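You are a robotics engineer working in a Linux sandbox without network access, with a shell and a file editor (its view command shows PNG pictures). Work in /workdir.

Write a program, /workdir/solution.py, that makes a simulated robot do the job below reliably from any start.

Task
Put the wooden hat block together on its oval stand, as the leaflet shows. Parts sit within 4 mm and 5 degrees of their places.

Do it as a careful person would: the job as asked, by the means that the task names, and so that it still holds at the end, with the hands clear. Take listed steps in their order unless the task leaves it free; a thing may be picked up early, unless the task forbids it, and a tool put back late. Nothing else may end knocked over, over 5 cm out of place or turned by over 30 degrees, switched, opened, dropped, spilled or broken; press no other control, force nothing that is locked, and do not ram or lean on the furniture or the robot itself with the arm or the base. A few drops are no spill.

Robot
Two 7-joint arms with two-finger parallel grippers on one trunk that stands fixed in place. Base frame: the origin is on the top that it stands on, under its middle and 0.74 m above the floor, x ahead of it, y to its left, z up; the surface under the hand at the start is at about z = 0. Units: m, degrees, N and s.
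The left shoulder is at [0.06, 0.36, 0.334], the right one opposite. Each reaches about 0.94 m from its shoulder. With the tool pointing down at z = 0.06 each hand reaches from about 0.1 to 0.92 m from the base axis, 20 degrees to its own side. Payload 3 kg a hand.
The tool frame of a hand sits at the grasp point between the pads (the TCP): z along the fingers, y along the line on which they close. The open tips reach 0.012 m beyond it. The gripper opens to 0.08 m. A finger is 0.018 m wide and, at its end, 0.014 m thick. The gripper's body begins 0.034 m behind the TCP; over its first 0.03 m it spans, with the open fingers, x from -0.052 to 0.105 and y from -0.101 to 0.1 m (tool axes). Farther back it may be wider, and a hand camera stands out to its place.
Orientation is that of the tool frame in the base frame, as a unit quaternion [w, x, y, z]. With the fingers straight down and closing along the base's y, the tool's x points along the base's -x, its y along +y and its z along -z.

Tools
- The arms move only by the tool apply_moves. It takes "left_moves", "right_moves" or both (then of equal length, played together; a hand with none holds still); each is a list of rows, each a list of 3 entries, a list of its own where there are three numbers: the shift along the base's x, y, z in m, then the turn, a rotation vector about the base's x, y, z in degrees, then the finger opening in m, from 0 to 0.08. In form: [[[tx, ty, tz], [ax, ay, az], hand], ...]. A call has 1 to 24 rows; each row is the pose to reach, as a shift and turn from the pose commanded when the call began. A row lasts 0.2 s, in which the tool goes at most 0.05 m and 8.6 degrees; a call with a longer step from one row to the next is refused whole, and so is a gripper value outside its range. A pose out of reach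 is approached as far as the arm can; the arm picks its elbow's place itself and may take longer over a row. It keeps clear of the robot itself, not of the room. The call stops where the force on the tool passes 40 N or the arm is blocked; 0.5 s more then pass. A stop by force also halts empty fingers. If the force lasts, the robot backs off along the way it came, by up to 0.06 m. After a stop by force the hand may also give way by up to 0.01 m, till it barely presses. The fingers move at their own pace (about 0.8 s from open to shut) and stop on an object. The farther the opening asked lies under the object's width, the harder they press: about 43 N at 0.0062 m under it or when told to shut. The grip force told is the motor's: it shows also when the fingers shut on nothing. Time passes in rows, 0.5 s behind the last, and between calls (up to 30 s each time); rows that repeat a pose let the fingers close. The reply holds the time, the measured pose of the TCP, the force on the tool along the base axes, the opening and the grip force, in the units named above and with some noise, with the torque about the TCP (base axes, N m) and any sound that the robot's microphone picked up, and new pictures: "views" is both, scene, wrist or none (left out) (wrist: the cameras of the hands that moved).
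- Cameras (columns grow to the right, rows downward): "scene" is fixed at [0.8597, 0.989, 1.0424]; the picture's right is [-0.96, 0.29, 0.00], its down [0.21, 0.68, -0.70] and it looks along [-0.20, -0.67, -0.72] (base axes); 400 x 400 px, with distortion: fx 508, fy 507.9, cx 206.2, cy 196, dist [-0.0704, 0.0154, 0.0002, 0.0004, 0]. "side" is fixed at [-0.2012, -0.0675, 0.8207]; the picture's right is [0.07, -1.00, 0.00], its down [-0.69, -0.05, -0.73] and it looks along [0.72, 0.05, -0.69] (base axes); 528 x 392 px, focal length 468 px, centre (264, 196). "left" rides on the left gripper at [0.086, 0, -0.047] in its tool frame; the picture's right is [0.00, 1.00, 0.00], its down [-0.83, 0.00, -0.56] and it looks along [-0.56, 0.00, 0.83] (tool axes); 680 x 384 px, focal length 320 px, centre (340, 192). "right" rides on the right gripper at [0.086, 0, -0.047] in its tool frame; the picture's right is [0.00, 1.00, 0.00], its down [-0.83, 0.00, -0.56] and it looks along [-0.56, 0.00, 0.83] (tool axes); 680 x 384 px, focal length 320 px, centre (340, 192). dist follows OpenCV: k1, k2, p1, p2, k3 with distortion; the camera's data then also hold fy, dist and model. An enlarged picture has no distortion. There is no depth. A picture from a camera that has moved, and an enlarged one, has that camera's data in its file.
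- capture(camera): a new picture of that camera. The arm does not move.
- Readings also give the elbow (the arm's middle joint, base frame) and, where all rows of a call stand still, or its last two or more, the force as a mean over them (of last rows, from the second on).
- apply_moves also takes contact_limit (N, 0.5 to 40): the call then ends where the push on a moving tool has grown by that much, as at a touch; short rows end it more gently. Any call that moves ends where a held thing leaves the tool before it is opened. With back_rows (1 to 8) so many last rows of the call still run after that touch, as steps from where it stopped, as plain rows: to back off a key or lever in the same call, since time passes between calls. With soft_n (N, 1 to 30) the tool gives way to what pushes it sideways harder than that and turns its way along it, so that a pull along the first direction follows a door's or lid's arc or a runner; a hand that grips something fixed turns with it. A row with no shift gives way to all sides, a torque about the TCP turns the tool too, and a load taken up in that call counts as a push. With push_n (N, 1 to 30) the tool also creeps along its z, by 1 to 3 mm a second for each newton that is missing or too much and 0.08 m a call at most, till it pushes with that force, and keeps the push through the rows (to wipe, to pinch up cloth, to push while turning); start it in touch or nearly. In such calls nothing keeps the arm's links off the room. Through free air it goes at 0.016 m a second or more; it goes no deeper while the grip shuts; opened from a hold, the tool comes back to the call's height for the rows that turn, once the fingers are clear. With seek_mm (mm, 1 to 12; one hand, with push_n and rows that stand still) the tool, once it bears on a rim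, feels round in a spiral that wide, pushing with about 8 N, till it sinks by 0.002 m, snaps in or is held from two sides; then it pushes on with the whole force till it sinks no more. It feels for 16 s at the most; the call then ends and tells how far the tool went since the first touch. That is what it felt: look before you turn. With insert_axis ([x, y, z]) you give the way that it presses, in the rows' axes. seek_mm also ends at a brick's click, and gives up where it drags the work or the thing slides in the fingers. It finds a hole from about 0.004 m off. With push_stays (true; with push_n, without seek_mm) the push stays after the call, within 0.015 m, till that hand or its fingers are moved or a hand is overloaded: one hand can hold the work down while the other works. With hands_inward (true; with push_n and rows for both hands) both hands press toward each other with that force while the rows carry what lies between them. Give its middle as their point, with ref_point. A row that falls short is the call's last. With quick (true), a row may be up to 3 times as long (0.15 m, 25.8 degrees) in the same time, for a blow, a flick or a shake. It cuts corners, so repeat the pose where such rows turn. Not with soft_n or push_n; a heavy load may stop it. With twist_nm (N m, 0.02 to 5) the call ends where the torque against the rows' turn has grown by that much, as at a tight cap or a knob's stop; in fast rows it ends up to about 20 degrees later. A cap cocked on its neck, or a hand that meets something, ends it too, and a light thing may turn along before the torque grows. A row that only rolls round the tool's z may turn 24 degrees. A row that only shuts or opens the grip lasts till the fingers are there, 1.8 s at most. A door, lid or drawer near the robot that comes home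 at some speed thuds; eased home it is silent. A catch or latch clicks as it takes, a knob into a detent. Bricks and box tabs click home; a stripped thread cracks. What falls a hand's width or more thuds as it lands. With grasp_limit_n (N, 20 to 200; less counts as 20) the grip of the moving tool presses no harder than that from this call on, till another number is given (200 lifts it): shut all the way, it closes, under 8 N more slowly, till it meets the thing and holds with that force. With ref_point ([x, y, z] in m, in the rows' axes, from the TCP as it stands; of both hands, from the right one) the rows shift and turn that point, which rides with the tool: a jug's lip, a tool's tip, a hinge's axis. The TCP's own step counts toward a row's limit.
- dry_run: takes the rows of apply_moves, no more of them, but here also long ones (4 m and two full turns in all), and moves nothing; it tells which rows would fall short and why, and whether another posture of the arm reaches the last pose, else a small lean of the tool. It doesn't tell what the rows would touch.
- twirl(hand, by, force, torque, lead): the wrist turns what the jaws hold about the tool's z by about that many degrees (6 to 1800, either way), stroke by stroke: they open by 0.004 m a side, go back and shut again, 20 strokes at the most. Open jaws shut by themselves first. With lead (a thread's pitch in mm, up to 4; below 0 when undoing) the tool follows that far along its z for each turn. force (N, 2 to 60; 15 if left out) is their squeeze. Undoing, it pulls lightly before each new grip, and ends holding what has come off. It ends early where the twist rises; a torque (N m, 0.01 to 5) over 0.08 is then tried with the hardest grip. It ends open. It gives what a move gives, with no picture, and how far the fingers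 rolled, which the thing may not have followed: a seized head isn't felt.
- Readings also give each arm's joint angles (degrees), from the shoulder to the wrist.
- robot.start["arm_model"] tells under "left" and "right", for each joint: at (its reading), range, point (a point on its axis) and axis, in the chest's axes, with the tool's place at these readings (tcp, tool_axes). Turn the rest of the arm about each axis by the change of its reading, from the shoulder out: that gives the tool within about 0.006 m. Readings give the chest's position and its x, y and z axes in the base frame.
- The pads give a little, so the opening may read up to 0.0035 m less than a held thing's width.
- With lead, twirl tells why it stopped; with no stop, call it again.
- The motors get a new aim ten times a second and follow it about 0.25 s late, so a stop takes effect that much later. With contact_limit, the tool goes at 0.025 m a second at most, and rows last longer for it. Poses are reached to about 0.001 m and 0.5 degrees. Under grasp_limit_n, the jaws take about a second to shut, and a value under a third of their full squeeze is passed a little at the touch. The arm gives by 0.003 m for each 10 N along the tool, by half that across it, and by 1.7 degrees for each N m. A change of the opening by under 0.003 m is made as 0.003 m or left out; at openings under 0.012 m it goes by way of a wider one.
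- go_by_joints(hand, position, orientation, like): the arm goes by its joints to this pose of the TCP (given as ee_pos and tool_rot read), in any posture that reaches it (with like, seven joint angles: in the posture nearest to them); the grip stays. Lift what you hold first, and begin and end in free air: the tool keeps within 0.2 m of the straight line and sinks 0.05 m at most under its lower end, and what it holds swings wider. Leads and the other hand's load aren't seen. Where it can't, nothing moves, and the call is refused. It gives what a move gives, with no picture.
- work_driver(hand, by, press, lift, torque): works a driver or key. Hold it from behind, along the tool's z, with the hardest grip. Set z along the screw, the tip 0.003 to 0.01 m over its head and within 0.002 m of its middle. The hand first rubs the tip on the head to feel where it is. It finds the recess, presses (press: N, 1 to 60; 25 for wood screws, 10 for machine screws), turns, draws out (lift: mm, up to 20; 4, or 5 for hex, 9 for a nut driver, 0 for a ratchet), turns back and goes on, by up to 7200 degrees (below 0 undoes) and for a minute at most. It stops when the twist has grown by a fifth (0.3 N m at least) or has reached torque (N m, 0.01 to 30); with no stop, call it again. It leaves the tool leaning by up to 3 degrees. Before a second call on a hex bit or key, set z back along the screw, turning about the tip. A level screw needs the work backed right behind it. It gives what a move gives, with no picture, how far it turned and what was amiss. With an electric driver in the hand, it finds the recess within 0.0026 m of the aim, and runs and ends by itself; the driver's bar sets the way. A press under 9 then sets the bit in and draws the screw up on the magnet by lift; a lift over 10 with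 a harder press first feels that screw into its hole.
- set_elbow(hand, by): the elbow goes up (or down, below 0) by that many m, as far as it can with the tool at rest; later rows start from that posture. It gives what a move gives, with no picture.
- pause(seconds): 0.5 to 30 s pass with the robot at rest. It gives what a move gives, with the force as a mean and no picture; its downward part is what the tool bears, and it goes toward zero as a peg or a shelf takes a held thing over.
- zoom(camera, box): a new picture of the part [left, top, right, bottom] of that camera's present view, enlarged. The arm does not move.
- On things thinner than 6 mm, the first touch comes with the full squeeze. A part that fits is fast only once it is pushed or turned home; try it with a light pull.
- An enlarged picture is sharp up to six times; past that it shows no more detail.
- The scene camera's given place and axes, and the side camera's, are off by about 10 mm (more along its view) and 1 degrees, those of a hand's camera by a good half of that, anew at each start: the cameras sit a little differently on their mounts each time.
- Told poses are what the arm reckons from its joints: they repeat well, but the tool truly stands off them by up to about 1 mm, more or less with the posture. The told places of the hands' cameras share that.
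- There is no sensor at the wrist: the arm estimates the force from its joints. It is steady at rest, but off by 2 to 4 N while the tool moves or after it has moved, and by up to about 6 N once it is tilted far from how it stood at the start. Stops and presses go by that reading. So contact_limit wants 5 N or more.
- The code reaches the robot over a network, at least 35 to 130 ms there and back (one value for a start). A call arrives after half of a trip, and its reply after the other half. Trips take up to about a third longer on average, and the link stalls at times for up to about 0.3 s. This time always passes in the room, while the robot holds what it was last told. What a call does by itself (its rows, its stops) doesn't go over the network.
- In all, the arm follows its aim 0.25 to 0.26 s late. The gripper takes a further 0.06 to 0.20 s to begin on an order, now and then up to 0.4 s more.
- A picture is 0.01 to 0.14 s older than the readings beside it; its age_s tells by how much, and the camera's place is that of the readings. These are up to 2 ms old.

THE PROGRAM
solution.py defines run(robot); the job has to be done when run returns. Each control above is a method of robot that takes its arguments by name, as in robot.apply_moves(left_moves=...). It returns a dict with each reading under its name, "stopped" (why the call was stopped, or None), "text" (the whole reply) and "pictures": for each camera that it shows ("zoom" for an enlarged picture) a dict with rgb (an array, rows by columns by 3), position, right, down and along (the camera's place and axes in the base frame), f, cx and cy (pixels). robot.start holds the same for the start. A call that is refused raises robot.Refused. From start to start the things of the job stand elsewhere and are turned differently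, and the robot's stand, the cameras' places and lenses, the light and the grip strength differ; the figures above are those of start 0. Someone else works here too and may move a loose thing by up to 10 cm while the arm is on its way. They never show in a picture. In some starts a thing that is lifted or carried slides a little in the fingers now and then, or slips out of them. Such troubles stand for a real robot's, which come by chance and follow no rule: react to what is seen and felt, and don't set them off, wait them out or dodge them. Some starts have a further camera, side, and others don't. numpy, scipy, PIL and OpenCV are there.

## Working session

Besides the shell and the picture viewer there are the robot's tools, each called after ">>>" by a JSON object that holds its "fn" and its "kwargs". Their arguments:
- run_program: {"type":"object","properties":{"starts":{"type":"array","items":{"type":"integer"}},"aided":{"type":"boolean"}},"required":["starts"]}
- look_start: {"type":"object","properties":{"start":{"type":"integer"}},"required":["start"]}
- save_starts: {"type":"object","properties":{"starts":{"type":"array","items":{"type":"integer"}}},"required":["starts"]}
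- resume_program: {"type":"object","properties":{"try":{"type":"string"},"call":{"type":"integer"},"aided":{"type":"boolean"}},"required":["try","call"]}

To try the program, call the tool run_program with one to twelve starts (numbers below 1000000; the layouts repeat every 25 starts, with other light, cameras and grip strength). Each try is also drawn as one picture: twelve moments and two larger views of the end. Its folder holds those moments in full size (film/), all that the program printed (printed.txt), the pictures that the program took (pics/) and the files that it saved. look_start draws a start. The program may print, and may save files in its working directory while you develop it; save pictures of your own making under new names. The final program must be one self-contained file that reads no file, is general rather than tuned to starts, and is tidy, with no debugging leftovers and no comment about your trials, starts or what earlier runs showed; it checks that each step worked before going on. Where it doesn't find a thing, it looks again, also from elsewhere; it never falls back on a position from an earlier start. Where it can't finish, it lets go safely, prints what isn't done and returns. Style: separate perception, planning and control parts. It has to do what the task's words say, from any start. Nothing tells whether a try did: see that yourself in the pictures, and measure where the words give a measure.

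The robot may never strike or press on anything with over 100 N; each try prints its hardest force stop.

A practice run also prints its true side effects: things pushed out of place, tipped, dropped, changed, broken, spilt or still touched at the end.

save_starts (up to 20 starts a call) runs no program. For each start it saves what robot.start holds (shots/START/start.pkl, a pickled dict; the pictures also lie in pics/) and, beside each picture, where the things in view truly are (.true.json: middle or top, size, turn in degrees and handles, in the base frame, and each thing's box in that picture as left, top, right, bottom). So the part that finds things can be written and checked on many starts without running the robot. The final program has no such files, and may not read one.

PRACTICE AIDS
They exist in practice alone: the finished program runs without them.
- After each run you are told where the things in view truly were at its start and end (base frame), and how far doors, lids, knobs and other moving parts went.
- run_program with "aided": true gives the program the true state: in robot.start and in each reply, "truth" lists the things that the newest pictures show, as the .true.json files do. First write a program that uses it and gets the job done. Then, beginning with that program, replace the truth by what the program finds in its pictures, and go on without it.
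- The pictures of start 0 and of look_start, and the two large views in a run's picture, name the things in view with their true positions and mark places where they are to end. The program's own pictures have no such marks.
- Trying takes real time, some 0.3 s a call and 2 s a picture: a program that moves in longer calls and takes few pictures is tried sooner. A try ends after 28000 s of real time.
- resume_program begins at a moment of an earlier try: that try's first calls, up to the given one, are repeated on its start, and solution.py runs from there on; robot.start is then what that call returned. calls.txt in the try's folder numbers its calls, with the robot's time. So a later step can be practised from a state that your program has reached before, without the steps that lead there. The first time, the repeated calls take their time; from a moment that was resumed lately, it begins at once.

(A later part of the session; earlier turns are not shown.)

```bash
cd /workdir; cat src/d_grasps.py src/d_planning.py
```

```text
# ======================================================================================
# Planning: how the parts can be held, and where they are to go
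# ======================================================================================

@dataclass(eq=False)
class Grasp:
    """The tool's pose in a part's frame, the part's width there, and how much less good than the best it is."""
    pose: np.ndarray
    width: float
    cost: float

    @property
    def entering(self):
        return min(self.width + 0.014, FULL_OPENING)

    @property
    def leaving(self):
        return min(self.width + 0.009, FULL_OPENING)

    @cached_property
    def points(self):
        return Gripper.points(self.entering)


def grasps_on(shape, point, closing, width, leans, give, cost=0.0):
    """Grasps from above that lean about the closing axis, each as deep as it can go; up to give over the point."""
    upright = pose(point, np.c_[np.cross(closing, -Z), closing, -Z])
    fingers, body = np.vstack(Gripper.fingers(FULL_OPENING)), np.vstack(Gripper.BODY)
    for lean, flip in itertools.product(leans, (0, 180)):
        for rise in np.arange(0, give + 1e-4, 0.001):
            T = shifted(upright @ turn(Y, lean) @ turn(Z, flip), rise * Z)
            if shape.distance(apply(T, body)).min() > 0.0045 and apply(T, fingers)[:, 2].min() > point[2] - 0.0121:
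                yield Grasp(T, width, cost + abs(lean) / 30)
                break


def brim_grasps():
    a, b = np.mean([BRIM_INSIDE, BRIM_OUTSIDE], 0)
    for angle in np.radians(np.arange(-60, 61, 10)):
        across = unit([np.cos(angle) / a, np.sin(angle) / b, 0])
        point = arc(a, b, 0.0145, [angle])[0] - SEATS[BRIM.name]
        yield from grasps_on(BRIM, point, across, 0.042, (0, -15, 15), 0.003, cost=angle ** 2)


def long_grasps():
    yield from grasps_on(LONG, (0, 0, 0.074), Y, 0.05, (0, -9, 9, -18, 18), 0.008)


def short_grasps():
    yield from grasps_on(SHORT, (0, 0, 0.074), X, 0.054, (0, -9, 9), 0.007)
    yield from grasps_on(SHORT, (0, 0, 0.074), Y, 0.05, (0, -15, 15), 0.012, cost=0.5)
    for side in (-1, 1):
        yield from grasps_on(SHORT, (0, -0.011 * side, 0.07), X, 0.054, (30 * side, 45 * side, 55 * side), 0.012)
        yield from grasps_on(SHORT, (0.006 * side, 0, 0.07), Y, 0.05, (30 * side, 45 * side, 55 * side), 0.015)


def key_grasps():
    for yaw in range(0, 180, 30):
        yield from grasps_on(KEY, (0, 0, 0.1185), turn(Z, yaw)[:3, 0], 2 * KNOB_RADIUS, (0, -15, 15), 0.003)
    for side in (-1, 1):
        yield from grasps_on(KEY, (0, -0.012 * side, 0.075), X, 0.072, (35 * side, 45 * side, 55 * side), 0.02)
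        yield from grasps_on(KEY, (0.018 * side, 0, 0.075), Y, 0.05, (35 * side, 45 * side, 55 * side), 0.02)


GRASPS = {BRIM: list(brim_grasps()), LONG: list(long_grasps()), SHORT: list(short_grasps()), KEY: list(key_grasps())}


@dataclass
class Hold:
    """A part in a hand, with the tool's pose in the part's frame as last seen."""
    hand: str
    part: Estimate
    grasp: np.ndarray
    planned: Grasp


@dataclass(eq=False)
class Goal:
    """A place for a part: a seat in the stand's frame, or else a spot on the board in the base frame."""
    shape: Shape
    pose: np.ndarray
    on_stand: bool = True


class Assembly:
    """The hat block's progress, and the way into each seat."""

    # The steps of a part into its seat, in its own frame. Crown pieces go down with room and are then pushed outward.
    WAYS = {BRIM: [(0.003, 0, 0.039), (0.003, 0, 0.0255), (0.0003, 0, 0.0245), (0, 0, 0.002), (0, 0, 0)],
            LONG: [(0, -0.009, 0.04), (0, -0.009, 0.0025), (0, 0.001, 0.002), (0, 0.001, 0)],
            SHORT: [(-0.008, 0, 0.111), (-0.008, 0, 0.0025), (0.001, 0, 0.002), (0.001, 0, 0)],
            KEY: [(0, 0, 0.111), (0, 0, 0.002), (0, 0, 0)]}
    WAY_DOWN = [(0, 0, 0.015), (0, 0, 0)]
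    GUIDES = {BRIM: (), LONG: (BRIM,), SHORT: (LONG,), KEY: (LONG, SHORT)}

    def __init__(self, scene):
        self.scene = scene
        self.seats = {shape: [Goal(shape, turn(Z, yaw) @ pose(SEATS[shape.name] + STAND_TOP * Z)) for yaw in (0, 180)]
                      for shape in self.WAYS}

    def misfit(self, part, seat):
        middle = pose(part.shape.middle)
        return gap_between(part.pose @ middle, self.scene.stand.pose @ seat.pose @ middle)

    def seat_of(self, part):
        if part.pose is not None and self.scene.stand.pose is not None:
            for seat in self.seats[part.shape]:
                distance, angle = self.misfit(part, seat)
                if distance < 0.0035 and angle < 4:
                    return seat
        return None

    def loose(self):
        return [part for part in self.scene.parts if not self.seat_of(part)]

    def due(self):
        """The parts that the leaflet's present step still lacks."""
        loose = self.loose()
        return [part for part in loose if part.shape is loose[0].shape]

    def free_seats(self, shape):
        taken = [self.seat_of(part) for part in self.scene.parts]
        return [seat for seat in self.seats[shape] if seat not in taken]

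    def vacancies(self):
        """The seats in which a missing part could be."""
        if self.scene.stand.pose is None:
            return []
        return [Estimate(shape, self.scene.stand.pose @ seat.pose) for shape in self.seats for seat in self.free_seats(shape)
                if any(part.shape is shape and part.pose is None for part in self.scene.parts)]

    def frame(self, shape):
        """The stand's pose, as it is shown by the seated parts that this shape has to fit between."""
        stand = self.scene.stand.pose
        twists = [twist_between(stand, part.pose @ inverse(seat.pose)) for part in self.scene.parts
                  if part.shape in self.GUIDES[shape] and (seat := self.seat_of(part))]
        return nudged(stand, np.mean(twists or [np.zeros(6)], 0) * [1, 1, 0, 0, 0, 1])

    def way(self, goal):
        """The part's poses from just over the goal down into it."""
        if goal.on_stand:
            return np.array([self.frame(goal.shape) @ goal.pose @ pose(step) for step in self.WAYS[goal.shape]])
        return np.array([shifted(goal.pose, step) for step in self.WAY_DOWN])


# ======================================================================================
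# Planning: clearances, routes and viewpoints
# ======================================================================================

TOOL_DOWN = turn(Y, 180)


class Room:
    """The table and all the solids that a moving arm has to keep clear of."""

    FAR = 0.04

    def __init__(self, things, solids=()):
        self.solids = [(solid, thing.pose) for thing in things for solid in thing.shape.solids]
        self.solids += [(solid, np.eye(4)) for solid in solids]

    def clearance(self, clouds, radii=0.0):
        """For each cloud of points or balls, the least distance to anything, FAR at most."""
        points = clouds.reshape(-1, 3)
        radii = np.broadcast_to(radii, clouds.shape[:2]).ravel()
        gaps = np.minimum(points[:, 2] - radii, self.FAR)
        reach = self.FAR + radii.max()
        for solid, T in self.solids:
            corners = apply(T, solid.corners)
            low, high = corners.min(0) - reach, corners.max(0) + reach
            near = np.flatnonzero(points[:, 2] < high[2])
            near = near[((points[near] > low) & (points[near] < high)).all(1)]
            gaps[near] = np.minimum(gaps[near], solid.distance(apply(inverse(T), points[near])) - radii[near])
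        return gaps.reshape(len(clouds), -1).min(1)

    def clearance_at(self, poses, points):
        """The clearance of one rigid cloud at each of the poses."""
        poses = np.reshape(poses, (-1, 4, 4))
        return self.clearance(points @ poses[:, :3, :3].transpose(0, 2, 1) + poses[:, None, :3, 3])

    def hides(self, eye, points):
        hidden = np.zeros(len(points), bool)
        for solid, T in self.solids:
            hidden |= solid.hides(apply(inverse(T), eye), apply(inverse(T), points), -0.001)
        return hidden


def viewpoint(eye, target, facing):
    """The tool pose whose camera looks from eye at target, with the picture's lower edge toward a heading."""
    along = unit(np.subtract(target, eye))
    right = unit(np.cross(turn(Z, facing)[:3, 0] + 0.5 * Z, along))
    return pose(eye, np.c_[right, np.cross(along, right), along]) @ inverse(CAMERA_ON_TOOL)


def mirrored(hand, point):
    return np.multiply(point, [1, 1 if hand == "left" else -1, 1])


def survey_poses(hand, again=False):
    """Views from high up that cover this hand's side of the table; again, from other places."""
    views = [((0.42, 0.46, 0.54), (0.62, 0.42, 0), 0), ((0.38, 0.12, 0.54), (0.58, 0.18, 0), 25),
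             ((0.62, 0.16, 0.54), (0.26, 0.16, 0), -165), ((0.56, 0.62, 0.52), (0.48, 0.36, 0), -95)]
    if again:
        views = [((0.36, 0.50, 0.58), (0.44, 0.36, 0), -60), ((0.72, 0.34, 0.52), (0.40, 0.34, 0), -150),
                 ((0.55, 0.02, 0.56), (0.55, 0.34, 0), 70), ((0.42, 0.25, 0.58), (0.70, 0.25, 0), 0)]
    side = mirrored(hand, Y)[1]
    return [viewpoint(mirrored(hand, eye), mirrored(hand, target), side * facing) for eye, target, facing in views]


def in_steps(poses, length=0.02, degrees=10.0):
    """The straight lines through the poses, cut into steps; without the first pose."""
    path = []
    for start, goal in zip(poses, poses[1:]):
        distance, angle = gap_between(start, goal)
        count = max(int(np.ceil(max(distance / length, angle / degrees))), 1)
        path += [between(start, goal, (i + 1) / count) for i in range(count)]
    return path


class Router:
    """Finds postures and routes for the arms as they stand, among the things as they are believed to lie."""

    ROUTE_GAP = 0.025
    DETOURS = [(x, y, z) for z in (0, 0.12) for x in (0, -0.12, 0.12) for y in (0, -0.15, 0.15) if x or y]
    COARSE_GRIPPER = thinned(Gripper.points(FULL_OPENING), 0.02)

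    def __init__(self, body, scene):
        self.body, self.scene = body, scene
        self.homes = {hand: chain.postures(pose(mirrored(hand, (0.4, 0.52, 0.42))) @ TOOL_DOWN)[0][0]
                      for hand, chain in body.chains.items()}

    def room(self, hand, without=(), other_at_home=False):
        idle = other(hand)
        clouds = self.body.chains[idle].clouds(self.homes[idle], FULL_OPENING) if other_at_home else self.body.clouds(idle)
        return Room([thing for thing in self.scene.found() if thing not in without],
                    [MAST] + [Solid(cloud) for cloud in clouds[:5] + [np.vstack(clouds[5:])]])

    def clearance(self, hand, q, room):
        """The clearance of the whole arm in each posture."""
        chain = self.body.chains[hand]
        return np.minimum(room.clearance(*chain.balls(q)), room.clearance_at(chain.forward(q)[2], self.COARSE_GRIPPER))

    def route(self, hand, goal):
        """Postures that lead to the goal through free air, or None."""
        chain, start, room = self.body.chains[hand], self.body.joints(hand), self.room(hand)
        ends = chain.forward([start, goal])[2]
        routes = [[goal]]
        for rise in (0.08, 0.2):
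            (above_start, above_goal), _ = chain.follow([start, goal], shifted(ends, rise * Z))
            routes += [[above_goal, goal], [above_start, goal], [above_start, above_goal, goal]]
        routes += [[self.homes[hand], goal], [above_start, self.homes[hand], above_goal, goal]]
        detours, reached = chain.follow(start, [shifted(ends[0], shift) for shift in self.DETOURS], rounds=20)
        routes += [[detour, *rest, goal] for rest in ([], [above_goal]) for detour in detours[reached]]
        needed = min(self.ROUTE_GAP, self.clearance(hand, np.array([start, goal]), room).min() - 0.002)
        lowest = min(*ends[:, 2, 3], 0.3) - 0.02
        for route in routes:
            path = np.vstack([np.linspace(a, b, int(np.abs(b - a).max() / 4) + 2) for a, b in zip([start] + route, route)])
            if chain.forward(path)[2][:, 2, 3].min() > lowest and self.clearance(hand, path, room).min() > needed:
                return route
        return None

    def watching(self, hand, points):
        """Postures, the best first, in which this hand's camera sees the points crosswise to the other one's."""
        chain, target = self.body.chains[hand], points.mean(0)
        eyes = np.array([target + distance * (turn(Z, bearing) @ turn(Y, -rise))[:3, 0]
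                         for distance in (0.36, 0.46) for rise in (35, 48) for bearing in range(0, 360, 15)])
        q, reached = chain.postures([viewpoint(eye, target, heading(target - eye)) for eye in eyes])
        clouds, room = self.body.clouds(other(hand)), self.room(hand)
        sinking = Room([], [Solid(np.vstack([cloud + 0.07 * Z, cloud - 0.12 * Z])) for cloud in clouds])
        usable = reached & (chain.strain(q) < 0.7)
        usable &= np.minimum(self.clearance(hand, q, room), self.clearance(hand, q, sinking)) > 0.035
        screens = Room([self.scene.leaflet] if self.scene.leaflet.pose is not None else [], map(Solid, clouds))
        other_view = unit(self.body.tool(other(hand))[:3, 0] * [1, 1, 0])
        costs = [abs(unit((eye - target) * [1, 1, 0]) @ other_view) + 3 * screens.hides(eye, points).mean()
                 + 2 * np.linalg.norm(eye - target) + eye[2] for eye in eyes[usable]]
        return q[usable][np.argsort(costs + 0.5 * chain.strain(q[usable]))]


@dataclass
class Transfer:
    hand: str
    part: Estimate
    grasp: Grasp
    goal: Goal
    posture: np.ndarray = None


class Planner:
    """Chooses which part goes where, in which hand and by which grasp."""

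    BACK_OFF = np.array([pose(-distance * Z) for distance in (0, 0.008, 0.02, 0.04, 0.06)])
    HOVER_HEIGHT = 0.21
    LEAST_REACH = 0.32
    LEAST_GAP = 0.0012
    CARRY_GAP = 0.018
    MOST_STRAIN = 0.88

    def __init__(self, router, assembly):
        self.router, self.assembly, self.scene, self.chains = router, assembly, router.scene, router.body.chains
        self.grudges = Counter()

    def approach(self, tool):
        """The tool high over a grasp, with its wrist well off the shoulders, and then in line with it."""
        ready = tool @ self.BACK_OFF[-1]
        hover = shifted(ready, max(self.HOVER_HEIGHT - ready[2, 3], 0.02) * Z)
        for chain in self.chains.values():
            away = (apply(hover, -0.2 * Z) - chain.shoulder) * [1, 1, 0]
            hover = shifted(hover, max(self.LEAST_REACH - np.linalg.norm(away), 0) * unit(away))
        return hover, ready

    def crowding(self, room, tool, grasp, way=()):
        """From zero for a gripper with room on its way to or from a grasp, to infinite where it would hit."""
        gaps = room.clearance_at(tool @ self.BACK_OFF, grasp.points)
        path = in_steps([*way, tool, *self.approach(tool)[::-1]], 0.03)
        if gaps.min() < self.LEAST_GAP or room.clearance_at(path, grasp.points).min() < self.LEAST_GAP:
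            return np.inf
        return 4 * np.mean(np.clip(1 - gaps / 0.012, 0, 1) ** 2)

    def is_free(self, goal, part, without=()):
        loose = [thing for thing in self.assembly.loose() if thing.pose is not None and thing not in (part, *without)]
        poses = shifted(self.assembly.way(goal), 0.004 * Z)
        return Room(loose).clearance_at(poses, part.shape.skin).min() > 0.003

    def spots(self, part):
        """Places on the board with the most room round them, where the part could stand for a while."""
        if self.scene.board.pose is None:
            return []
        room = np.vstack([apply(thing.pose, thing.shape.skin) for thing in self.scene.found()
                          if thing not in (part, self.scene.board)])
        half = BOARD.high[:2] - np.linalg.norm(part.shape.corners[:, :2], axis=1).max() - 0.008
        grid = itertools.product(*(np.linspace(-h, h, int(2 * h / 0.035) + 1) for h in half))
        points = apply(self.scene.board.pose, [(x, y, BOARD_TOP) for x, y in grid])
        space = np.minimum(cKDTree(room[:, :2]).query(points[:, :2])[0], 0.3 - half[1])
        merits, chosen = space - 0.1 * np.linalg.norm(points - part.pose[:3, 3], axis=1), []
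        while len(chosen) < 6 and merits.max() > -1:
            chosen.append(points[merits.argmax()])
            merits[np.linalg.norm(points - chosen[-1], axis=1) < 0.07] = -1
        return [Goal(part.shape, pose(point) @ turn(Z, yaw), on_stand=False) for point in chosen for yaw in range(0, 360, 30)
                if self._stands_clear(part, pose(point) @ turn(Z, yaw), room)]

    @staticmethod
    def _stands_clear(part, T, room):
        near = room[np.linalg.norm((room - T[:3, 3])[:, :2], axis=1) < 0.2] * [1, 1, 0] + (T[2, 3] + 0.005) * Z
        return not len(near) or part.shape.distance(apply(inverse(T), near)).min() > 0.025

    def _carry_paths(self, start, end, hold, room):
        """Clear paths, each as low as it can be, turning either way round."""
        shape, to_part = hold.part.shape, inverse(hold.grasp)
        load = np.vstack([apply(to_part, shape.skin), thinned(Gripper.points(hold.planned.width), 0.015)])
        lowest = [apply(T @ to_part, shape.corners)[:, 2].min() for T in (start, end)]
        first = max(lowest[0] + 0.02 * (lowest[0] < 0.06), lowest[1] + 0.012)
        for long_way in (False, True):
            for height in np.r_[first + np.arange(0, 0.12, 0.015), 0.24, 0.3]:
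                up, over = shifted(start, (height - lowest[0]) * Z), shifted(end, (height - lowest[1]) * Z)
                twist = twist_between(up, over)
                if long_way:
                    twist[3:] *= 1 - 2 * np.pi / max(np.linalg.norm(twist[3:]), 1e-3)
                if np.linalg.norm(twist[3:]) > 4.8:
                    break
                path = [nudged(up, share * twist) for share in (0, 1 / 3, 2 / 3, 1)]
                if room.clearance_at([up] + in_steps(path, 0.025, 12), load).min() > self.CARRY_GAP:
                    yield 0.3 * long_way + 2 * (height - first), path
                    break

    def carry(self, hand, q, start, hold, goal, room, most_strain=MOST_STRAIN):
        """The best path that takes a part from the tool's start to above the goal, and its cost."""
        way = self.assembly.way(goal) @ hold.grasp
        least, best = np.inf, None
        for cost, path in self._carry_paths(start, way[0], hold, room):
            strain = self.strain_along(self.chains[hand], q, [start] + path + list(way), room)
            if strain < most_strain and cost + strain ** 2 < least:
                least, best = cost + strain ** 2, path
                if strain < 0.4:
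                    break
        return least, best

    @staticmethod
    def strain_along(chain, q, poses, room):
        """The worst strain of an arm that follows the poses; infinite where it can't, or would hit something."""
        postures = []
        for T in in_steps(poses, 0.06, 20):
            (q,), (reached,) = chain.follow(q, T, rounds=4)
            if not reached:
                return np.inf
            postures.append(q)
        return chain.strain(np.array(postures)).max() if room.clearance(*chain.balls(postures)).min() > 0.008 else np.inf

    def reach_costs(self, hand, tools):
        q, reached = self.chains[hand].postures(tools)
        strain = self.chains[hand].strain(q)
        return np.where(reached & (strain < self.MOST_STRAIN), 2 * strain ** 2, np.inf)

    def _options(self, part, goals, without):
        """Transfers of the part whose two ends can be reached, each with the least that it will cost."""
        room = Room([thing for thing in self.scene.found() if thing not in (part, *without)])
        picks = {grasp: T for grasp in GRASPS[part.shape] if (T := part.pose @ grasp.pose)[2, 2] < -0.5}
        costs = {grasp: grasp.cost + self.crowding(room, T, grasp) for grasp, T in picks.items()}
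        grasps = [grasp for grasp, cost in costs.items() if cost < np.inf]
        goals = [goal for goal in goals if self.is_free(goal, part, without)]
        if not grasps or not goals:
            return
        for hand in HANDS:
            for grasp, pick_cost in zip(grasps, self.reach_costs(hand, [picks[grasp] for grasp in grasps])):
                if pick_cost == np.inf:
                    continue
                ends = [self.assembly.way(goal)[-1] @ grasp.pose for goal in goals]
                for goal, end, place_cost in zip(goals, ends, self.reach_costs(hand, ends)):
                    distance, angle = gap_between(picks[grasp], end)
                    cost = costs[grasp] + pick_cost + place_cost + distance + angle / 400
                    cost += self.grudges[hand, grasp] + self.grudges[part]
                    if cost < np.inf:
                        yield cost, Transfer(hand, part, grasp, goal)

    def _checked_cost(self, transfer, room, limit):
        """What a transfer costs beyond its two ends' reach; infinite if it can't be done for less than the limit."""
        hand, part, grasp = transfer.hand, transfer.part, transfer.grasp
        way, pick = self.assembly.way(transfer.goal) @ grasp.pose, part.pose @ grasp.pose
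        cost = self.crowding(room, way[-1], grasp, way[:-1])
        if cost >= limit:
            return np.inf
        chain, (hover, ready) = self.chains[hand], self.approach(pick)
        transfer.posture = chain.postures(hover)[0][0]
        strain = self.strain_along(chain, transfer.posture, [hover, ready, pick], room)
        if strain > self.MOST_STRAIN or cost + strain ** 2 >= limit:
            return np.inf
        q, hold = chain.follow(transfer.posture, pick)[0][0], Hold(hand, part, grasp.pose, grasp)
        return cost + strain ** 2 + self.carry(hand, q, pick, hold, transfer.goal, room)[0]

    def best_transfer(self, parts, goals_of, without=()):
        options = sorted((option for part in parts for option in self._options(part, goals_of(part), without)),
                         key=lambda option: option[0])
        rooms = {(hand, part): self.router.room(hand, (part, *without), other_at_home=True) for hand in HANDS for part in parts}
        least, best = np.inf, None
        for cost, transfer in options[:200]:
            if cost + 0.3 >= least:
                break
            cost += self._checked_cost(transfer, rooms[transfer.hand, transfer.part], least - cost)
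            if cost < least:
                least, best = cost, transfer
        return best

    def seats(self, part):
        return self.assembly.free_seats(part.shape)

    def next_transfer(self):
        """A due part into its seat, or else to where it can be held better; but first whatever blocks that."""
        due = [part for part in self.assembly.due() if part.pose is not None]
        others = [part for part in self.assembly.loose() if part.pose is not None and part not in due]
        for goals in (self.seats, self.spots):
            if transfer := self.best_transfer(due, goals):
                return transfer
            if others and self.best_transfer(due, goals, others):
                blockers = others
                for part in others:
                    fewer = [blocker for blocker in blockers if blocker is not part]
                    blockers = fewer if fewer and self.best_transfer(due, goals, fewer) else blockers
                if transfer := self.best_transfer(blockers, self.spots):
                    return transfer
        return None

    def delivery(self, hold, goals):
        """The first of the goals that the part can be taken to as it is held, with the path there."""
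        body, room = self.router.body, self.router.room(hold.hand, (hold.part,))
        held = Grasp(hold.grasp, hold.planned.width - 0.005, 0.0)
        for goal in goals:
            if self.is_free(goal, hold.part) and self.has_room(room, self.assembly.way(goal) @ hold.grasp, held):
                path = self.carry(hold.hand, body.joints(hold.hand), body.tool(hold.hand), hold, goal, room, np.inf)[1]
                if path:
                    return goal, path
        return None, None

    @staticmethod
    def has_room(room, way, grasp):
        return room.clearance_at(in_steps(way), grasp.points).min() > -0.002
```

```bash
cd /workdir; cat dev/lc.sh dev/pics.py dev/mkx.py dev/log.py dev/rec.py dev/sum.py; ls runs/022_start12 | head; tail -60 runs/022_start12/log.txt | cut -c1-220
```

```text
#!/bin/bash
# lc.sh RUN FROM TO [width]
sed -n "$2,$3p" /workdir/runs/$1/log.txt | grep -v swing | sed 's/ -> /→/; s/, /,/g; s/clNone//; s/bo [0-9]* [0-9]*% [0-9.]* [0-9.]*|//; s/le [0-9]* [0-9]*% [0-9.]* [0-9.]*|//; s/ a\[[^]]*\]//; s/STOP.*changed by as.*/STOP/; s/ t[0-9]* / /; s/ [0-9.]*s / /' | cut -c1-${4:-130}
from tools import *
import sys
D,shots=load(f'../runs/{sys.argv[1]}/rec.pkl'); a,b=int(sys.argv[2]),int(sys.argv[3]); H=int(sys.argv[4]) if len(sys.argv)>4 else 300
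ims=[cv2.resize(i:=x['pic']['rgb'],None,fx=H/i.shape[0],fy=H/i.shape[0]) for x in shots if a<=x['call']<=b]
rows=[[]]
for i in ims:
    if sum(j.shape[1] for j in rows[-1])+i.shape[1]>1300: rows.append([])
    rows[-1].append(i)
from PIL import Image
Image.fromarray(np.vstack([np.pad(np.hstack(r),((0,0),(0,1300-sum(j.shape[1] for j in r)),(0,0))) for r in rows])).save('../v/m.png')
"""mkx.py RUN CALL exp.py : solution.py = lib + scene of that run at that call + experiment (defines exp(job,b,part))"""
from tools import *
import sys,base64,os,subprocess
run_,call,expf=sys.argv[1],int(sys.argv[2]),sys.argv[3]
cache=f'../runs/{run_}/x{call}.pkl'
if not os.path.exists(cache):
    D,shots=load(f'../runs/{run_}/rec.pkl'); job=job_at(run_,call); sc=job.scene
    if sc.missing():
        for m in sc.mounts.values(): sc.assume(m,m.pose,spread(.0005,.05))
        sc.search([View(x['pic'],sc.mounts[x['cam']],x['clouds']) for x in shots if x['call']<=call][-8:])
    st={k:v for k,v in D['start'].items() if k!='pictures'}
    st['pictures']={h:{**D['start']['pictures'][h],'rgb':np.broadcast_to(np.uint8(0),(384,680,3)).copy()[:,:,:0]} for h in HANDS}
    pickle.dump((st,[t.pose for t in sc.things],[m.pose for m in sc.mounts.values()]),open(cache,'wb'))
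blob=open(cache,'rb').read(); st,poses,mounts=pickle.loads(blob)
for T in poses[5:7]: print(None if T is None else (T[:3,3],T[:3,1],T[:3,2]))
txt=open('lib.py').read()+'\n'+open('rec.py').read()+f'''
import base64,traceback
np.set_printoptions(precision=3,suppress=True,linewidth=160)
_st,_poses,_mounts=_pk.loads(base64.b64decode({base64.b64encode(blob)!r}))
def run(robot):
    r=Rec(robot); r.start={{**_st,**{{k:v for k,v in robot.start.items() if k!='pictures'}}}}; r.notes=[]
    job=Job(r); sc=job.scene
    for t,T in zip(sc.things,_poses): sc.assume(t,T,spread(.001,.5),flat=T is not None and T[2,2]>.9999)
    for m,T in zip(sc.mounts.values(),_mounts): sc.assume(m,T,spread(.0005,.05))
    try: exp(job,job.body,([p for p in sc.parts if p.shape is LONG and p.pose[2,2]<.5]+[None])[0])
    except Exception: print(traceback.format_exc()[-900:])
    r.save()
def rep(b,tag,h='left'):
    s=b.state; print(tag,len(b.robot.log),(b.tool(h)[:3,3]*1e3).round(1),'F',s[h+'_wrist_force'],'w',round(b.width(h)*1e3,1),(s['stopped'] or '')[:60])
'''+open(expf).read()
open('../solution.py','w').write(txt)
import traceback as _tb
_L=open('log.txt','w')
def _log(*a): print(*a,file=_L,flush=True)
def _wrap(cls,name,after):
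    f=getattr(cls,name)
    def g(self,*a,**k):
        t=_tm.time(); r=f(self,*a,**k); after(self,r,_tm.time()-t,*a,**k); return r
    setattr(cls,name,g)
def _n(th): return th.shape.name[:2]
def _call(self,r,t,control,**k):
    if control=='apply_moves':
        h='left' if 'left_moves' in k else 'right'; row=k[h+'_moves'][-1]
        _log(f"#{len(self.robot.log)} t{r['time_s']:.0f} {h[0]} {len(k[h+'_moves'])}r d{np.round(np.array(row[0])*1e3,1).tolist()} a{np.round(row[1],1).tolist()} o{row[2]*1e3:.0f} cl{k.get('contact_limit')} -> {np.round(np.array(r[h+'_ee_pos'])*1e3,1).tolist()} F{r[h+'_wrist_force']} w{r[h+'_width']*1e3:.1f} {('STOP '+r['stopped'][:70]) if r['stopped'] else ''} {r.get('sound') or ''}")
    elif control=='go_by_joints': _log(f"#{len(self.robot.log)} swing {k['hand'][0]} {np.round(k['position'],2).tolist()}")
_wrap(Body,'call',_call)
_tr=Scene.track
def _track(self,views,held=None):
    t=_tm.time(); before={th:th.pose for th in self.found()}; _tr(self,views,held); o=f'  track {len(views)}v {_tm.time()-t:.1f}s '
    for th,T in before.items():
        if th.pose is None: o+=f'{_n(th)} LOST|'; continue
        c,s=support(views,th,self.found()); d,a=gap_between(T,th.pose)
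        if c>15: o+=f"{'*' if held and held.part is th else ''}{_n(th)} {c} {s*100:.0f}% {d*1e3:.1f} {a:.1f}|"
    _log(o); _JOB[0].body.robot.notes.append((len(_JOB[0].body.robot.log),len(views),[th.pose for th in self.things],[m.pose for m in self.mounts.values()],[v.error.pose for v in views]))
Scene.track=_track
_wrap(Scene,'search',lambda s,r,t,v,h:_log(f'search {len(v)}v {t:.0f}s missing',[_n(x) for x in s.missing()]))
def _nt(s,r,t):
    _log(f'PLAN {t:.1f}s',r and f"{r.hand} {_n(r.part)} at {r.part.pose[:3,3].round(3).tolist()} grasp {r.grasp.pose[:3,3].round(3).tolist()} lean {angle_between(r.grasp.pose[:3,2],-Z):.0f} seat {r.goal.on_stand} {s.assembly.way(r.goal)[-1][:3,3].round(3).tolist()} q {r.posture.round().tolist()}")
_wrap(Planner,'next_transfer',_nt)
_wrap(Job,'withdraw',lambda s,r,t:_log('WITHDRAWN'))
def _dl(s,r,t):
    o='SEATED '
    for p in s.scene.parts:
        if (seat:=s.assembly.seat_of(p)):
            tw=twist_between(np.eye(4),inverse(s.scene.stand.pose@seat.pose)@p.pose); o+=f'{_n(p)} {tw[0]*1e3:.1f} {tw[1]*1e3:.1f} {np.degrees(tw[5]):.1f}|'
    _log(o)
_wrap(Job,'deliver',_dl); _wrap(Job,'inspect',_dl)
_JOB=[]
_wrap(Job,'__init__',lambda s,r,t,robot:_JOB.append(s))
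_run=run; _print=print
def print(*a,**k):
    _print(*a,**k)
    if 'file' not in k: _log('PRINT',*a)
def run(robot):
    robot=Rec(robot); robot.notes=[]; t=_tm.time()
    try: _run(robot)
    except Exception: print(_tb.format_exc()[-900:])
    _log(f'wall {_tm.time()-t:.0f}s calls {len(robot.log)}'); robot.save()
def _ns(s,r,t):
    _log(f'STROKE {t:.0f}s',s.start[:3,3].round(3).tolist(),round(heading(s.start[:3,0])),'FD' if s.lying is s.FLAT_DOWN else 'CD',r and f"{r.hand} {'TIP' if r.tips_up else len(r.tools)} {r.tools[0,:3,3].round(3).tolist()} z{r.tools[0,:3,2].round(1).tolist()} => {apply(r.result,.048*Z).round(3).tolist()} {round(heading(-r.result[:3,2]))}")
_wrap(Righter,'next_stroke',_ns)
import pickle as _pk, time as _tm
class Rec:
    def __init__(s,robot):
        s._r=robot; s.start=robot.start; s.Refused=robot.Refused; s.log=[]
    def __getattr__(s,name):
        def f(**kw):
            t=_tm.time()
            try: r=getattr(s._r,name)(**kw)
            except s.Refused as e:
                s.log.append((name,kw,dict(refused=str(e)))); raise
            s.log.append((name,kw,dict(r,wall=_tm.time()-t))); return r
        return f
    def save(s): _pk.dump(dict(start=dict(s.start),log=s.log,notes=s.__dict__.get('notes')),open('rec.pkl','wb'))
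import sys,glob,re
for f in sorted(glob.glob(f'/workdir/runs/{sys.argv[1]}*/log.txt')):
    L=open(f).read().split('\n'); o=f.split('/')[-2]+' '
    for l in L:
        if l.startswith('PLAN'):
            m=l.split(); o+=' '+(m[2][0].upper()+m[3]+('' if 'seat True' in l else '>park') if len(m)>3 else 'NONE')
        elif l.startswith('PRINT S'): o+='!'
        elif l.startswith('search'): o+=' S'+l.split('missing')[1].replace("'",'').replace(' ','').replace('[]','')
        elif 'STOP' in l and 'changed by as much' not in l: o+='#'
        elif re.match(r'#\d+ t\d+ . \d+r d\[0.0, 0.0, [1-9]\d+\.\d\].* o0 clNone',l) and ', 12.0]' not in l: o+='^'
        elif l.startswith('wall'): o+=' '+l.split()[1]
    print(o)
calls.txt
film
film.png
log.txt
pics
printed.txt
rec.pkl
solution.py
  track 1v 0.1s bo 172 99% 0.2 0.0|st 77 67% 0.4 0.0|br 53 38% 0.5 0.0|sh 167 88% 0.4 0.0|ke 190 90% 0.2 0.1|
#203 t357 l 4r d[9.1, -1.5, -59.3] a[0.1, 0.0, 0.1] o68 cl12.0 -> [616.8, 353.3, 89.4] F[-2.0, 0.0, 1.1] w68.3  
#204 t359 l 3r d[0.0, 0.0, 0.0] a[0, 0, 0] o0 clNone -> [616.8, 353.2, 89.4] F[-2.1, -0.2, 1.1] w53.2  
#205 t360 l 2r d[0.0, 0.0, 12.0] a[0.0, 0.0, 0.0] o0 clNone -> [617.0, 353.9, 101.0] F[-0.2, 0.8, -1.2] w53.2  
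  track 1v 0.1s bo 66 100% 0.1 0.1|*sh 101 94% 0.8 0.4|ke 100 89% 0.3 0.1|
#207 t365 l 20r d[-43.6, -153.7, 139.7] a[-0.3, 0.0, -82.4] o0 clNone -> [573.6, 199.6, 240.7] F[-0.8, 0.5, 0.3] w53.2  
#208 t368 l 16r d[-49.8, -175.7, -0.1] a[-0.4, 0.0, -94.2] o0 clNone -> [523.4, 24.0, 240.4] F[-0.9, 0.3, -1.3] w50.7  
#209 swing r [0.52, -0.22, 0.35]
  track 2v 1.0s bo 361 98% 0.2 0.1|le 132 73% 0.6 0.1|st 158 68% 0.5 0.0|br 57 78% 0.4 0.1|br 309 76% 0.1 0.0|lo 147 81% 0.5 0.2|lo 144 92% 0.1 0.4|sh 122 80% 1.0 0.0|*sh 165 75% 10.8 8.6|ke 44 59% 0.2 0.0|
#212 t375 l 3r d[2.5, 4.6, -20.1] a[-8.4, -0.1, 1.0] o0 cl12.0 -> [525.7, 28.8, 220.0] F[-0.6, -0.5, 1.0] w50.7  
  track 2v 1.0s bo 366 98% 0.0 0.0|le 140 77% 0.2 0.0|st 153 67% 0.1 0.0|br 46 74% 0.1 0.1|br 307 78% 0.1 0.0|lo 123 88% 0.2 0.1|lo 146 92% 0.1 0.1|sh 113 84% 0.3 0.0|*sh 171 81% 0.6 0.3|ke 36 52% 0.2 0.0|
#215 t377 l 1r d[0.5, -0.1, 0.7] a[0.0, 0.2, -0.1] o0 cl12.0 -> [525.8, 28.7, 221.1] F[-0.8, -0.5, 0.7] w50.7  
#216 t382 l 4r d[0.4, 0.2, -108.9] a[0.0, 0.3, -0.1] o0 cl9.0 -> [526.4, 29.4, 112.5] F[-1.3, 0.0, 0.2] w50.7  
#217 t383 l 1r d[-0.2, -9.5, -0.8] a[-0.6, -0.1, -0.1] o0 cl9.0 -> [526.7, 19.9, 113.0] F[-1.5, 0.4, 2.9] w50.7  
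#218 t384 l 1r d[-0.5, 0.0, -6.3] a[-0.3, 0.0, 0.1] o0 cl9.0 -> [526.8, 19.8, 112.5] F[-1.0, 0.2, 0.8] w50.7 STOP stopped in row 1 (left hand): the force on the tool changed by as much 
#219 t386 l 3r d[0.0, 0.0, 0.0] a[0, 0, 0] o63 clNone -> [526.8, 19.9, 113.0] F[-0.5, -1.5, 1.7] w62.7  
#220 t388 l 7r d[10.0, 9.4, 97.0] a[0.0, 0.0, 0.0] o63 clNone -> [536.7, 29.2, 209.2] F[-1.1, -0.3, 0.7] w62.7  
  track 2v 0.4s bo 374 98% 0.1 0.0|le 173 75% 0.2 0.0|st 156 69% 0.1 0.0|br 53 74% 0.4 0.1|br 316 80% 0.1 0.1|lo 148 88% 0.4 0.2|lo 138 86% 0.5 0.4|sh 113 82% 0.2 0.4|sh 144 68% 1.9 0.5|ke 21 53% 0.2 0.0|
SEATED br 1.1 -0.5 -0.5|br 0.4 0.7 -0.1|lo -0.9 -0.2 1.1|lo 0.7 1.7 0.0|sh 1.2 -0.6 0.2|sh 1.0 1.0 0.2|
PLAN 1.0s left ke at [0.648, 0.484, 0.012] grasp [0.0, 0.0, 0.118] lean 0 seat True [0.524, 0.079, 0.026] q [-12.0, 17.0, -0.0, 115.0, -0.0, 48.0, 38.0]
#223 swing r [0.4, -0.52, 0.42]
#224 swing l [0.65, 0.48, 0.21]
  track 1v 0.1s bo 32 100% 1.0 0.1|ke 174 87% 1.0 0.0|
#226 t399 l 1r d[-0.6, -1.2, -20.2] a[-0.1, -0.1, 0.0] o36 cl12.0 -> [647.0, 482.1, 190.0] F[-1.4, 0.0, 1.2] w35.7  
  track 1v 0.0s bo 38 99% 0.5 0.0|ke 188 86% 0.5 0.1|
#228 t402 l 4r d[0.3, 0.2, -59.9] a[0.0, -0.0, -0.1] o36 cl12.0 -> [647.2, 482.1, 129.7] F[-2.2, 0.0, 1.8] w35.7  
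#229 t404 l 3r d[0.0, 0.0, 0.0] a[0, 0, 0] o0 clNone -> [647.9, 482.5, 129.8] F[-1.7, 0.5, 1.2] w21.2  
#230 t405 l 3r d[0.0, 0.0, 12.0] a[0.0, 0.0, 0.0] o0 clNone -> [647.1, 482.4, 141.3] F[-1.3, -0.3, -1.5] w21.2  
  track 1v 0.3s bo 57 100% 0.3 0.0|*ke 178 84% 1.6 0.6|
#232 t407 l 20r d[-95.5, -314.0, 140.6] a[0.5, -0.3, -39.0] o0 clNone -> [647.3, 482.6, 209.3] F[-1.4, -0.2, -0.2] w0.0 STOP stopped in row 3 (left hand): the held thing left the tool; the comman 
PRINT Setback: the key piece slipped out of the fingers
#233 t408 l 4r d[0.1, 0.1, 80.0] a[0.0, 0.0, 0.0] o0 clNone -> [647.1, 482.8, 288.9] F[-1.2, -0.6, -0.7] w0.0  
WITHDRAWN
#234 swing l [0.4, 0.52, 0.42]
#235 swing l [0.49, 0.45, 0.47]
#237 swing l [0.45, 0.15, 0.47]
#239 swing l [0.54, 0.15, 0.49]
#241 swing l [0.54, 0.54, 0.46]
#243 swing l [0.4, 0.52, 0.42]
#244 swing r [0.49, -0.45, 0.47]
#246 swing r [0.45, -0.15, 0.47]
#248 swing r [0.54, -0.15, 0.49]
#250 swing r [0.54, -0.54, 0.46]
#252 swing r [0.4, -0.52, 0.42]
  track 8v 1.6s bo 1256 96% 1.4 0.1|le 302 88% 0.9 0.1|st 604 74% 0.6 0.2|br 593 72% 0.5 0.2|br 768 66% 0.5 0.2|lo 289 73% 0.4 0.3|lo 327 71% 0.3 0.2|sh 199 62% 0.5 0.1|sh 241 52% 0.8 0.0|
search 8v 16s missing ['ke']
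#253 swing l [0.39, 0.44, 0.51]
#255 swing l [0.64, 0.32, 0.47]
#257 swing l [0.56, 0.1, 0.51]
#259 swing l [0.5, 0.25, 0.52]
#261 swing l [0.4, 0.52, 0.42]
#262 swing r [0.39, -0.44, 0.51]
#264 swing r [0.64, -0.32, 0.47]
#266 swing r [0.56, -0.1, 0.51]
#268 swing r [0.5, -0.25, 0.52]
#270 swing r [0.4, -0.52, 0.42]
  track 16v 3.5s bo 2696 97% 0.4 0.0|le 611 83% 0.6 0.1|st 1133 75% 0.2 0.2|br 1053 72% 0.2 0.1|br 1377 67% 0.2 0.1|lo 532 74% 0.5 0.2|lo 599 72% 0.1 0.1|sh 378 62% 0.2 0.0|sh 422 52% 0.4 0.0|
search 16v 23s missing ['ke']
PRINT Not done: can't find the key piece. Not in place: key piece
wall 536s calls 270
```

View /workdir/runs/022_start12/film.png

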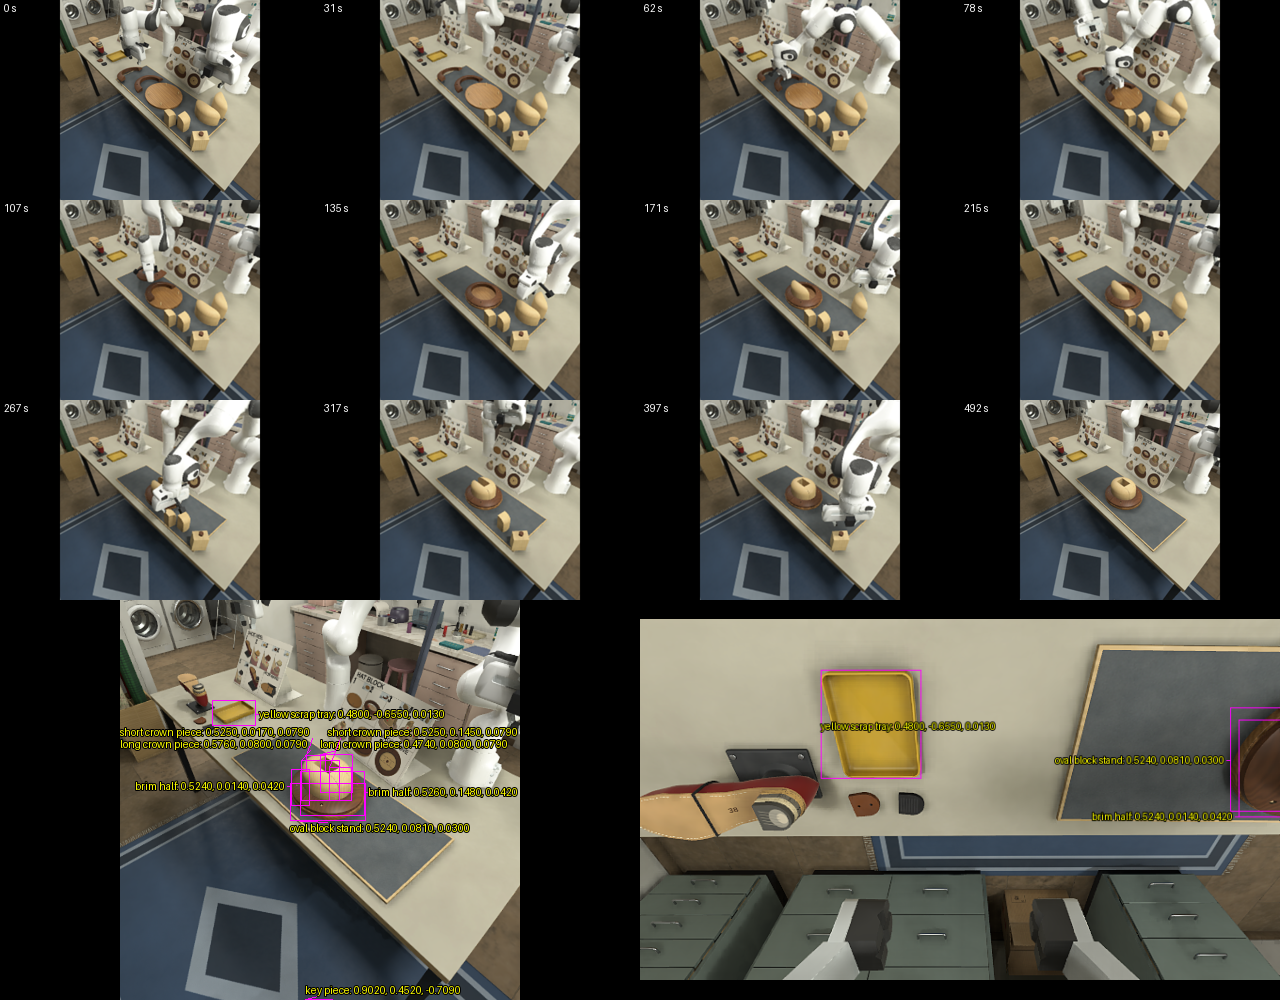

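```bash
cd /workdir; grep -h -B1 "slipped" runs/*/log.txt | grep '^#' | cut -c1-170; grep -l slipped runs/*/log.txt | tr '\n' ' '
```

```text
#53 t105 r 20r d[-17.5, 307.4, 56.0] a[0.6, 1.1, 102.9] o0 clNone -> [548.3, -425.6, 98.4] F[-0.9, -0.1, -1.0] w0.0 STOP stopped in row 5 (right hand): the held thing lef
#78 t153 l 18r d[82.0, -312.5, 56.0] a[0.4, 0.4, -0.4] o0 clNone -> [493.0, 358.1, 156.0] F[-0.4, -0.2, -0.3] w12.7 STOP stopped in row 5 (left hand): the held thing left
#29 t76 l 9r d[-2.9, 139.3, 53.7] a[0.3, -0.1, -1.0] o0 clNone -> [536.3, -104.8, 93.7] F[-1.9, -2.0, 2.3] w0.0 STOP stopped in row 7 (left hand): the held thing left the
#228 t417 l 20r d[-14.3, -334.9, 126.5] a[-0.2, -0.3, 29.1] o0 clNone -> [544.7, 342.0, 269.5] F[0.1, -2.0, 0.6] w0.0 STOP stopped in row 10 (left hand): the held thing l
#54 t109 r 20r d[86.2, 360.9, 53.5] a[0.1, -0.1, -9.8] o0 clNone -> [492.1, -380.5, 91.5] F[-2.2, 0.2, -0.2] w2.5 STOP stopped in row 5 (right hand): the held thing left 
#185 t333 l 20r d[-46.6, -111.7, 139.9] a[-0.2, -0.2, 82.1] o0 clNone -> [611.4, 154.9, 189.9] F[-1.3, -1.2, 1.6] w0.0 STOP stopped in row 4 (left hand): the held thing l
#214 t388 l 7r d[-86.4, -25.3, 19.6] a[-0.5, -0.4, -14.3] o0 clNone -> [558.2, 342.7, 162.3] F[0.2, -0.7, 1.0] w0.0 STOP stopped in row 5 (left hand): the held thing left
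#104 t185 l 20r d[92.4, -221.7, 59.5] a[6.8, 3.1, -97.9] o0 clNone -> [362.2, 369.1, 170.1] F[-0.8, 0.2, -0.4] w0.0 STOP stopped in row 5 (left hand): the held thing left
#54 t106 r 20r d[-34.0, 389.1, 53.8] a[-3.5, -1.5, 44.1] o0 clNone -> [528.2, -474.7, 105.5] F[1.1, -0.3, -0.8] w0.0 STOP stopped in row 4 (right hand): the held thing le
#105 t191 l 20r d[174.6, -11.2, 56.6] a[-29.5, 76.2, 70.1] o0 clNone -> [281.5, 390.8, 119.8] F[-1.5, 0.2, -1.5] w0.0 STOP stopped in row 4 (left hand): the held thing le
#135 t259 l 20r d[171.5, 10.1, 51.8] a[-13.2, 72.6, 74.4] o0 clNone -> [354.5, 376.6, 128.4] F[-1.4, 0.5, -1.1] w0.0 STOP stopped in row 14 (left hand): the held thing le
#104 t182 l 20r d[92.5, -223.3, 59.5] a[7.2, 3.1, -97.5] o0 clNone -> [353.2, 388.8, 171.3] F[-1.7, 0.5, -0.1] w9.7 STOP stopped in row 4 (left hand): the held thing left
#232 t407 l 20r d[-95.5, -314.0, 140.6] a[0.5, -0.3, -39.0] o0 clNone -> [647.3, 482.6, 209.3] F[-1.4, -0.2, -0.2] w0.0 STOP stopped in row 3 (left hand): the held thing 
runs/015_start5/log.txt runs/016_start12/log.txt runs/016_start16/log.txt runs/019_start10/log.txt runs/019_start12/log.txt runs/019_start13/log.txt runs/019_start8/log.txt runs/022_start12/log.txt 
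```

```bash
cd /workdir; grep -n STROKE runs/022_start1/log.txt | cut -c1-170 | head -24; echo; grep -n STROKE runs/022_start8/log.txt | cut -c1-170
```

```text
85:STROKE 24s [0.321, 0.228, -0.002] 1 CD right 5 [0.324, 0.111, 0.04] z[-0.0, -0.0, -1.0] => [0.32, 0.288, 0.023] 1
109:STROKE 45s [0.32, 0.286, -0.001] 1 CD right 5 [0.323, 0.168, 0.041] z[-0.0, -0.0, -1.0] => [0.32, 0.346, 0.024] 1
132:STROKE 28s [0.319, 0.343, -0.001] 1 CD right 5 [0.321, 0.225, 0.041] z[-0.0, -0.0, -1.0] => [0.318, 0.403, 0.024] 1
155:STROKE 33s [0.319, 0.4, -0.001] 1 CD left 5 [0.225, 0.444, 0.044] z[-0.4, -0.4, -0.8] => [0.325, 0.4, 0.024] -15
178:STROKE 16s [0.319, 0.399, -0.002] -6 CD left 5 [0.231, 0.453, 0.043] z[-0.4, -0.3, -0.8] => [0.325, 0.397, 0.023] -22
201:STROKE 31s [0.319, 0.399, -0.001] -10 CD left 5 [0.235, 0.459, 0.044] z[-0.5, -0.3, -0.8] => [0.325, 0.397, 0.024] -25
224:STROKE 14s [0.319, 0.399, -0.001] -14 CD right 5 [0.292, 0.285, 0.041] z[-0.0, 0.0, -1.0] => [0.333, 0.457, 0.024] -14
247:STROKE 6s [0.333, 0.455, -0.001] -13 CD left 5 [0.258, 0.518, 0.037] z[-0.1, -0.5, -0.8] => [0.345, 0.447, 0.024] -50
270:STROKE 12s [0.341, 0.442, -0.001] -40 CD left 5 [0.294, 0.526, 0.044] z[-0.4, -0.4, -0.8] => [0.345, 0.437, 0.023] -55
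293:STROKE 13s [0.342, 0.439, -0.001] -45 CD right 5 [0.258, 0.354, 0.041] z[-0.2, 0.2, -1.0] => [0.385, 0.481, 0.024] -45
316:STROKE 9s [0.379, 0.482, -0.001] -40 CD left 5 [0.315, 0.544, 0.04] z[-0.2, -0.2, -1.0] => [0.398, 0.466, 0.024] -40
339:STROKE 3s [0.394, 0.467, -0.001] -41 CD left 5 [0.353, 0.557, 0.044] z[-0.3, -0.0, -1.0] => [0.401, 0.455, 0.024] -78
362:STROKE 2s [0.4, 0.455, -0.001] -67 CD left 4 [0.37, 0.54, 0.043] z[-0.3, 0.1, -1.0] => [0.422, 0.443, 0.024] -89
385:STROKE 2s [0.405, 0.452, -0.001] -74 CD left 4 [0.387, 0.54, 0.043] z[-0.3, 0.2, -1.0] => [0.419, 0.443, 0.024] -89
408:STROKE 6s [0.406, 0.446, -0.0] -88 CD right 5 [0.3, 0.423, 0.045] z[-0.0, 0.3, -1.0] => [0.411, 0.447, 0.024] -76
431:STROKE 3s [0.412, 0.449, -0.001] -81 CD left 4 [0.399, 0.527, 0.044] z[-0.0, 0.3, -1.0] => [0.42, 0.443, 0.024] -89
454:STROKE 2s [0.417, 0.445, -0.001] -88 CD left TIP [0.424, 0.533, 0.044] z[-0.2, 0.2, -1.0] => [0.419, 0.381, 0.058] -101
478:STROKE 3s [0.4, 0.456, -0.001] -71 CD left 4 [0.376, 0.543, 0.043] z[-0.3, 0.1, -1.0] => [0.418, 0.443, 0.024] -89
501:STROKE 6s [0.406, 0.446, -0.0] -89 CD right 5 [0.299, 0.424, 0.045] z[-0.0, 0.3, -1.0] => [0.411, 0.447, 0.024] -76
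524:STROKE 3s [0.412, 0.449, -0.001] -82 CD left 4 [0.403, 0.537, 0.041] z[0.0, -0.0, -1.0] => [0.418, 0.443, 0.024] -89
547:STROKE 3s [0.413, 0.447, -0.0] -84 CD left 4 [0.408, 0.536, 0.042] z[0.0, -0.0, -1.0] => [0.417, 0.443, 0.025] -89
570:STROKE 3s [0.413, 0.447, -0.0] -84 CD left 4 [0.408, 0.536, 0.042] z[0.0, -0.0, -1.0] => [0.418, 0.443, 0.025] -89
593:STROKE 2s [0.413, 0.447, -0.0] -84 CD left 4 [0.408, 0.536, 0.042] z[0.0, -0.0, -1.0] => [0.417, 0.443, 0.025] -89
616:STROKE 2s [0.413, 0.447, -0.0] -84 CD left 4 [0.408, 0.536, 0.042] z[0.0, -0.0, -1.0] => [0.417, 0.443, 0.025] -89

111:STROKE 25s [0.279, 0.379, -0.001] -5 CD left 5 [0.358, 0.427, 0.034] z[-0.6, 0.1, -0.8] => [0.275, 0.379, 0.024] 10
135:STROKE 9s [0.276, 0.38, -0.0] 11 CD left 5 [0.247, 0.491, 0.044] z[-0.4, -0.6, -0.6] => [0.287, 0.321, 0.024] 11
158:STROKE 4s [0.292, 0.33, -0.0] 16 CD left 5 [0.254, 0.438, 0.044] z[-0.4, -0.7, -0.6] => [0.309, 0.273, 0.025] 16
181:STROKE 9s [0.299, 0.285, -0.0] 17 CD right 4 [0.223, 0.263, 0.044] z[-0.3, -0.1, -1.0] => [0.316, 0.304, 0.025] -2
206:STROKE 6s [0.311, 0.3, -0.0] 4 CD left 5 [0.331, 0.421, 0.045] z[-0.6, -0.0, -0.8] => [0.311, 0.294, 0.025] -8
229:STROKE 8s [0.311, 0.297, -0.001] -2 CD right 5 [0.379, 0.24, 0.041] z[0.0, -0.0, -1.0] => [0.308, 0.298, 0.024] -17
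252:STROKE 4s [0.304, 0.298, -0.001] -15 CD right 4 [0.225, 0.309, 0.045] z[-0.3, -0.2, -1.0] => [0.315, 0.285, 0.024] -2
275:STROKE 4s [0.306, 0.296, -0.001] -13 CD right 4 [0.227, 0.303, 0.045] z[-0.3, -0.2, -1.0] => [0.315, 0.285, 0.024] -1
298:STROKE 4s [0.312, 0.286, -0.001] -3 CD right TIP [0.236, 0.276, 0.045] z[-0.2, -0.2, -1.0] => [0.377, 0.282, 0.058] 110
334:STROKE 9s [0.306, 0.29, -0.001] -3 CD right 5 [0.336, 0.406, 0.043] z[0.2, 0.2, -1.0] => [0.305, 0.284, 0.024] -16
357:STROKE 5s [0.306, 0.285, -0.001] -12 CD right 4 [0.227, 0.292, 0.045] z[-0.3, -0.2, -1.0] => [0.315, 0.275, 0.024] -2
380:STROKE 4s [0.312, 0.276, -0.001] -3 CD right TIP [0.236, 0.267, 0.045] z[-0.2, -0.2, -1.0] => [0.377, 0.272, 0.058] 108
```

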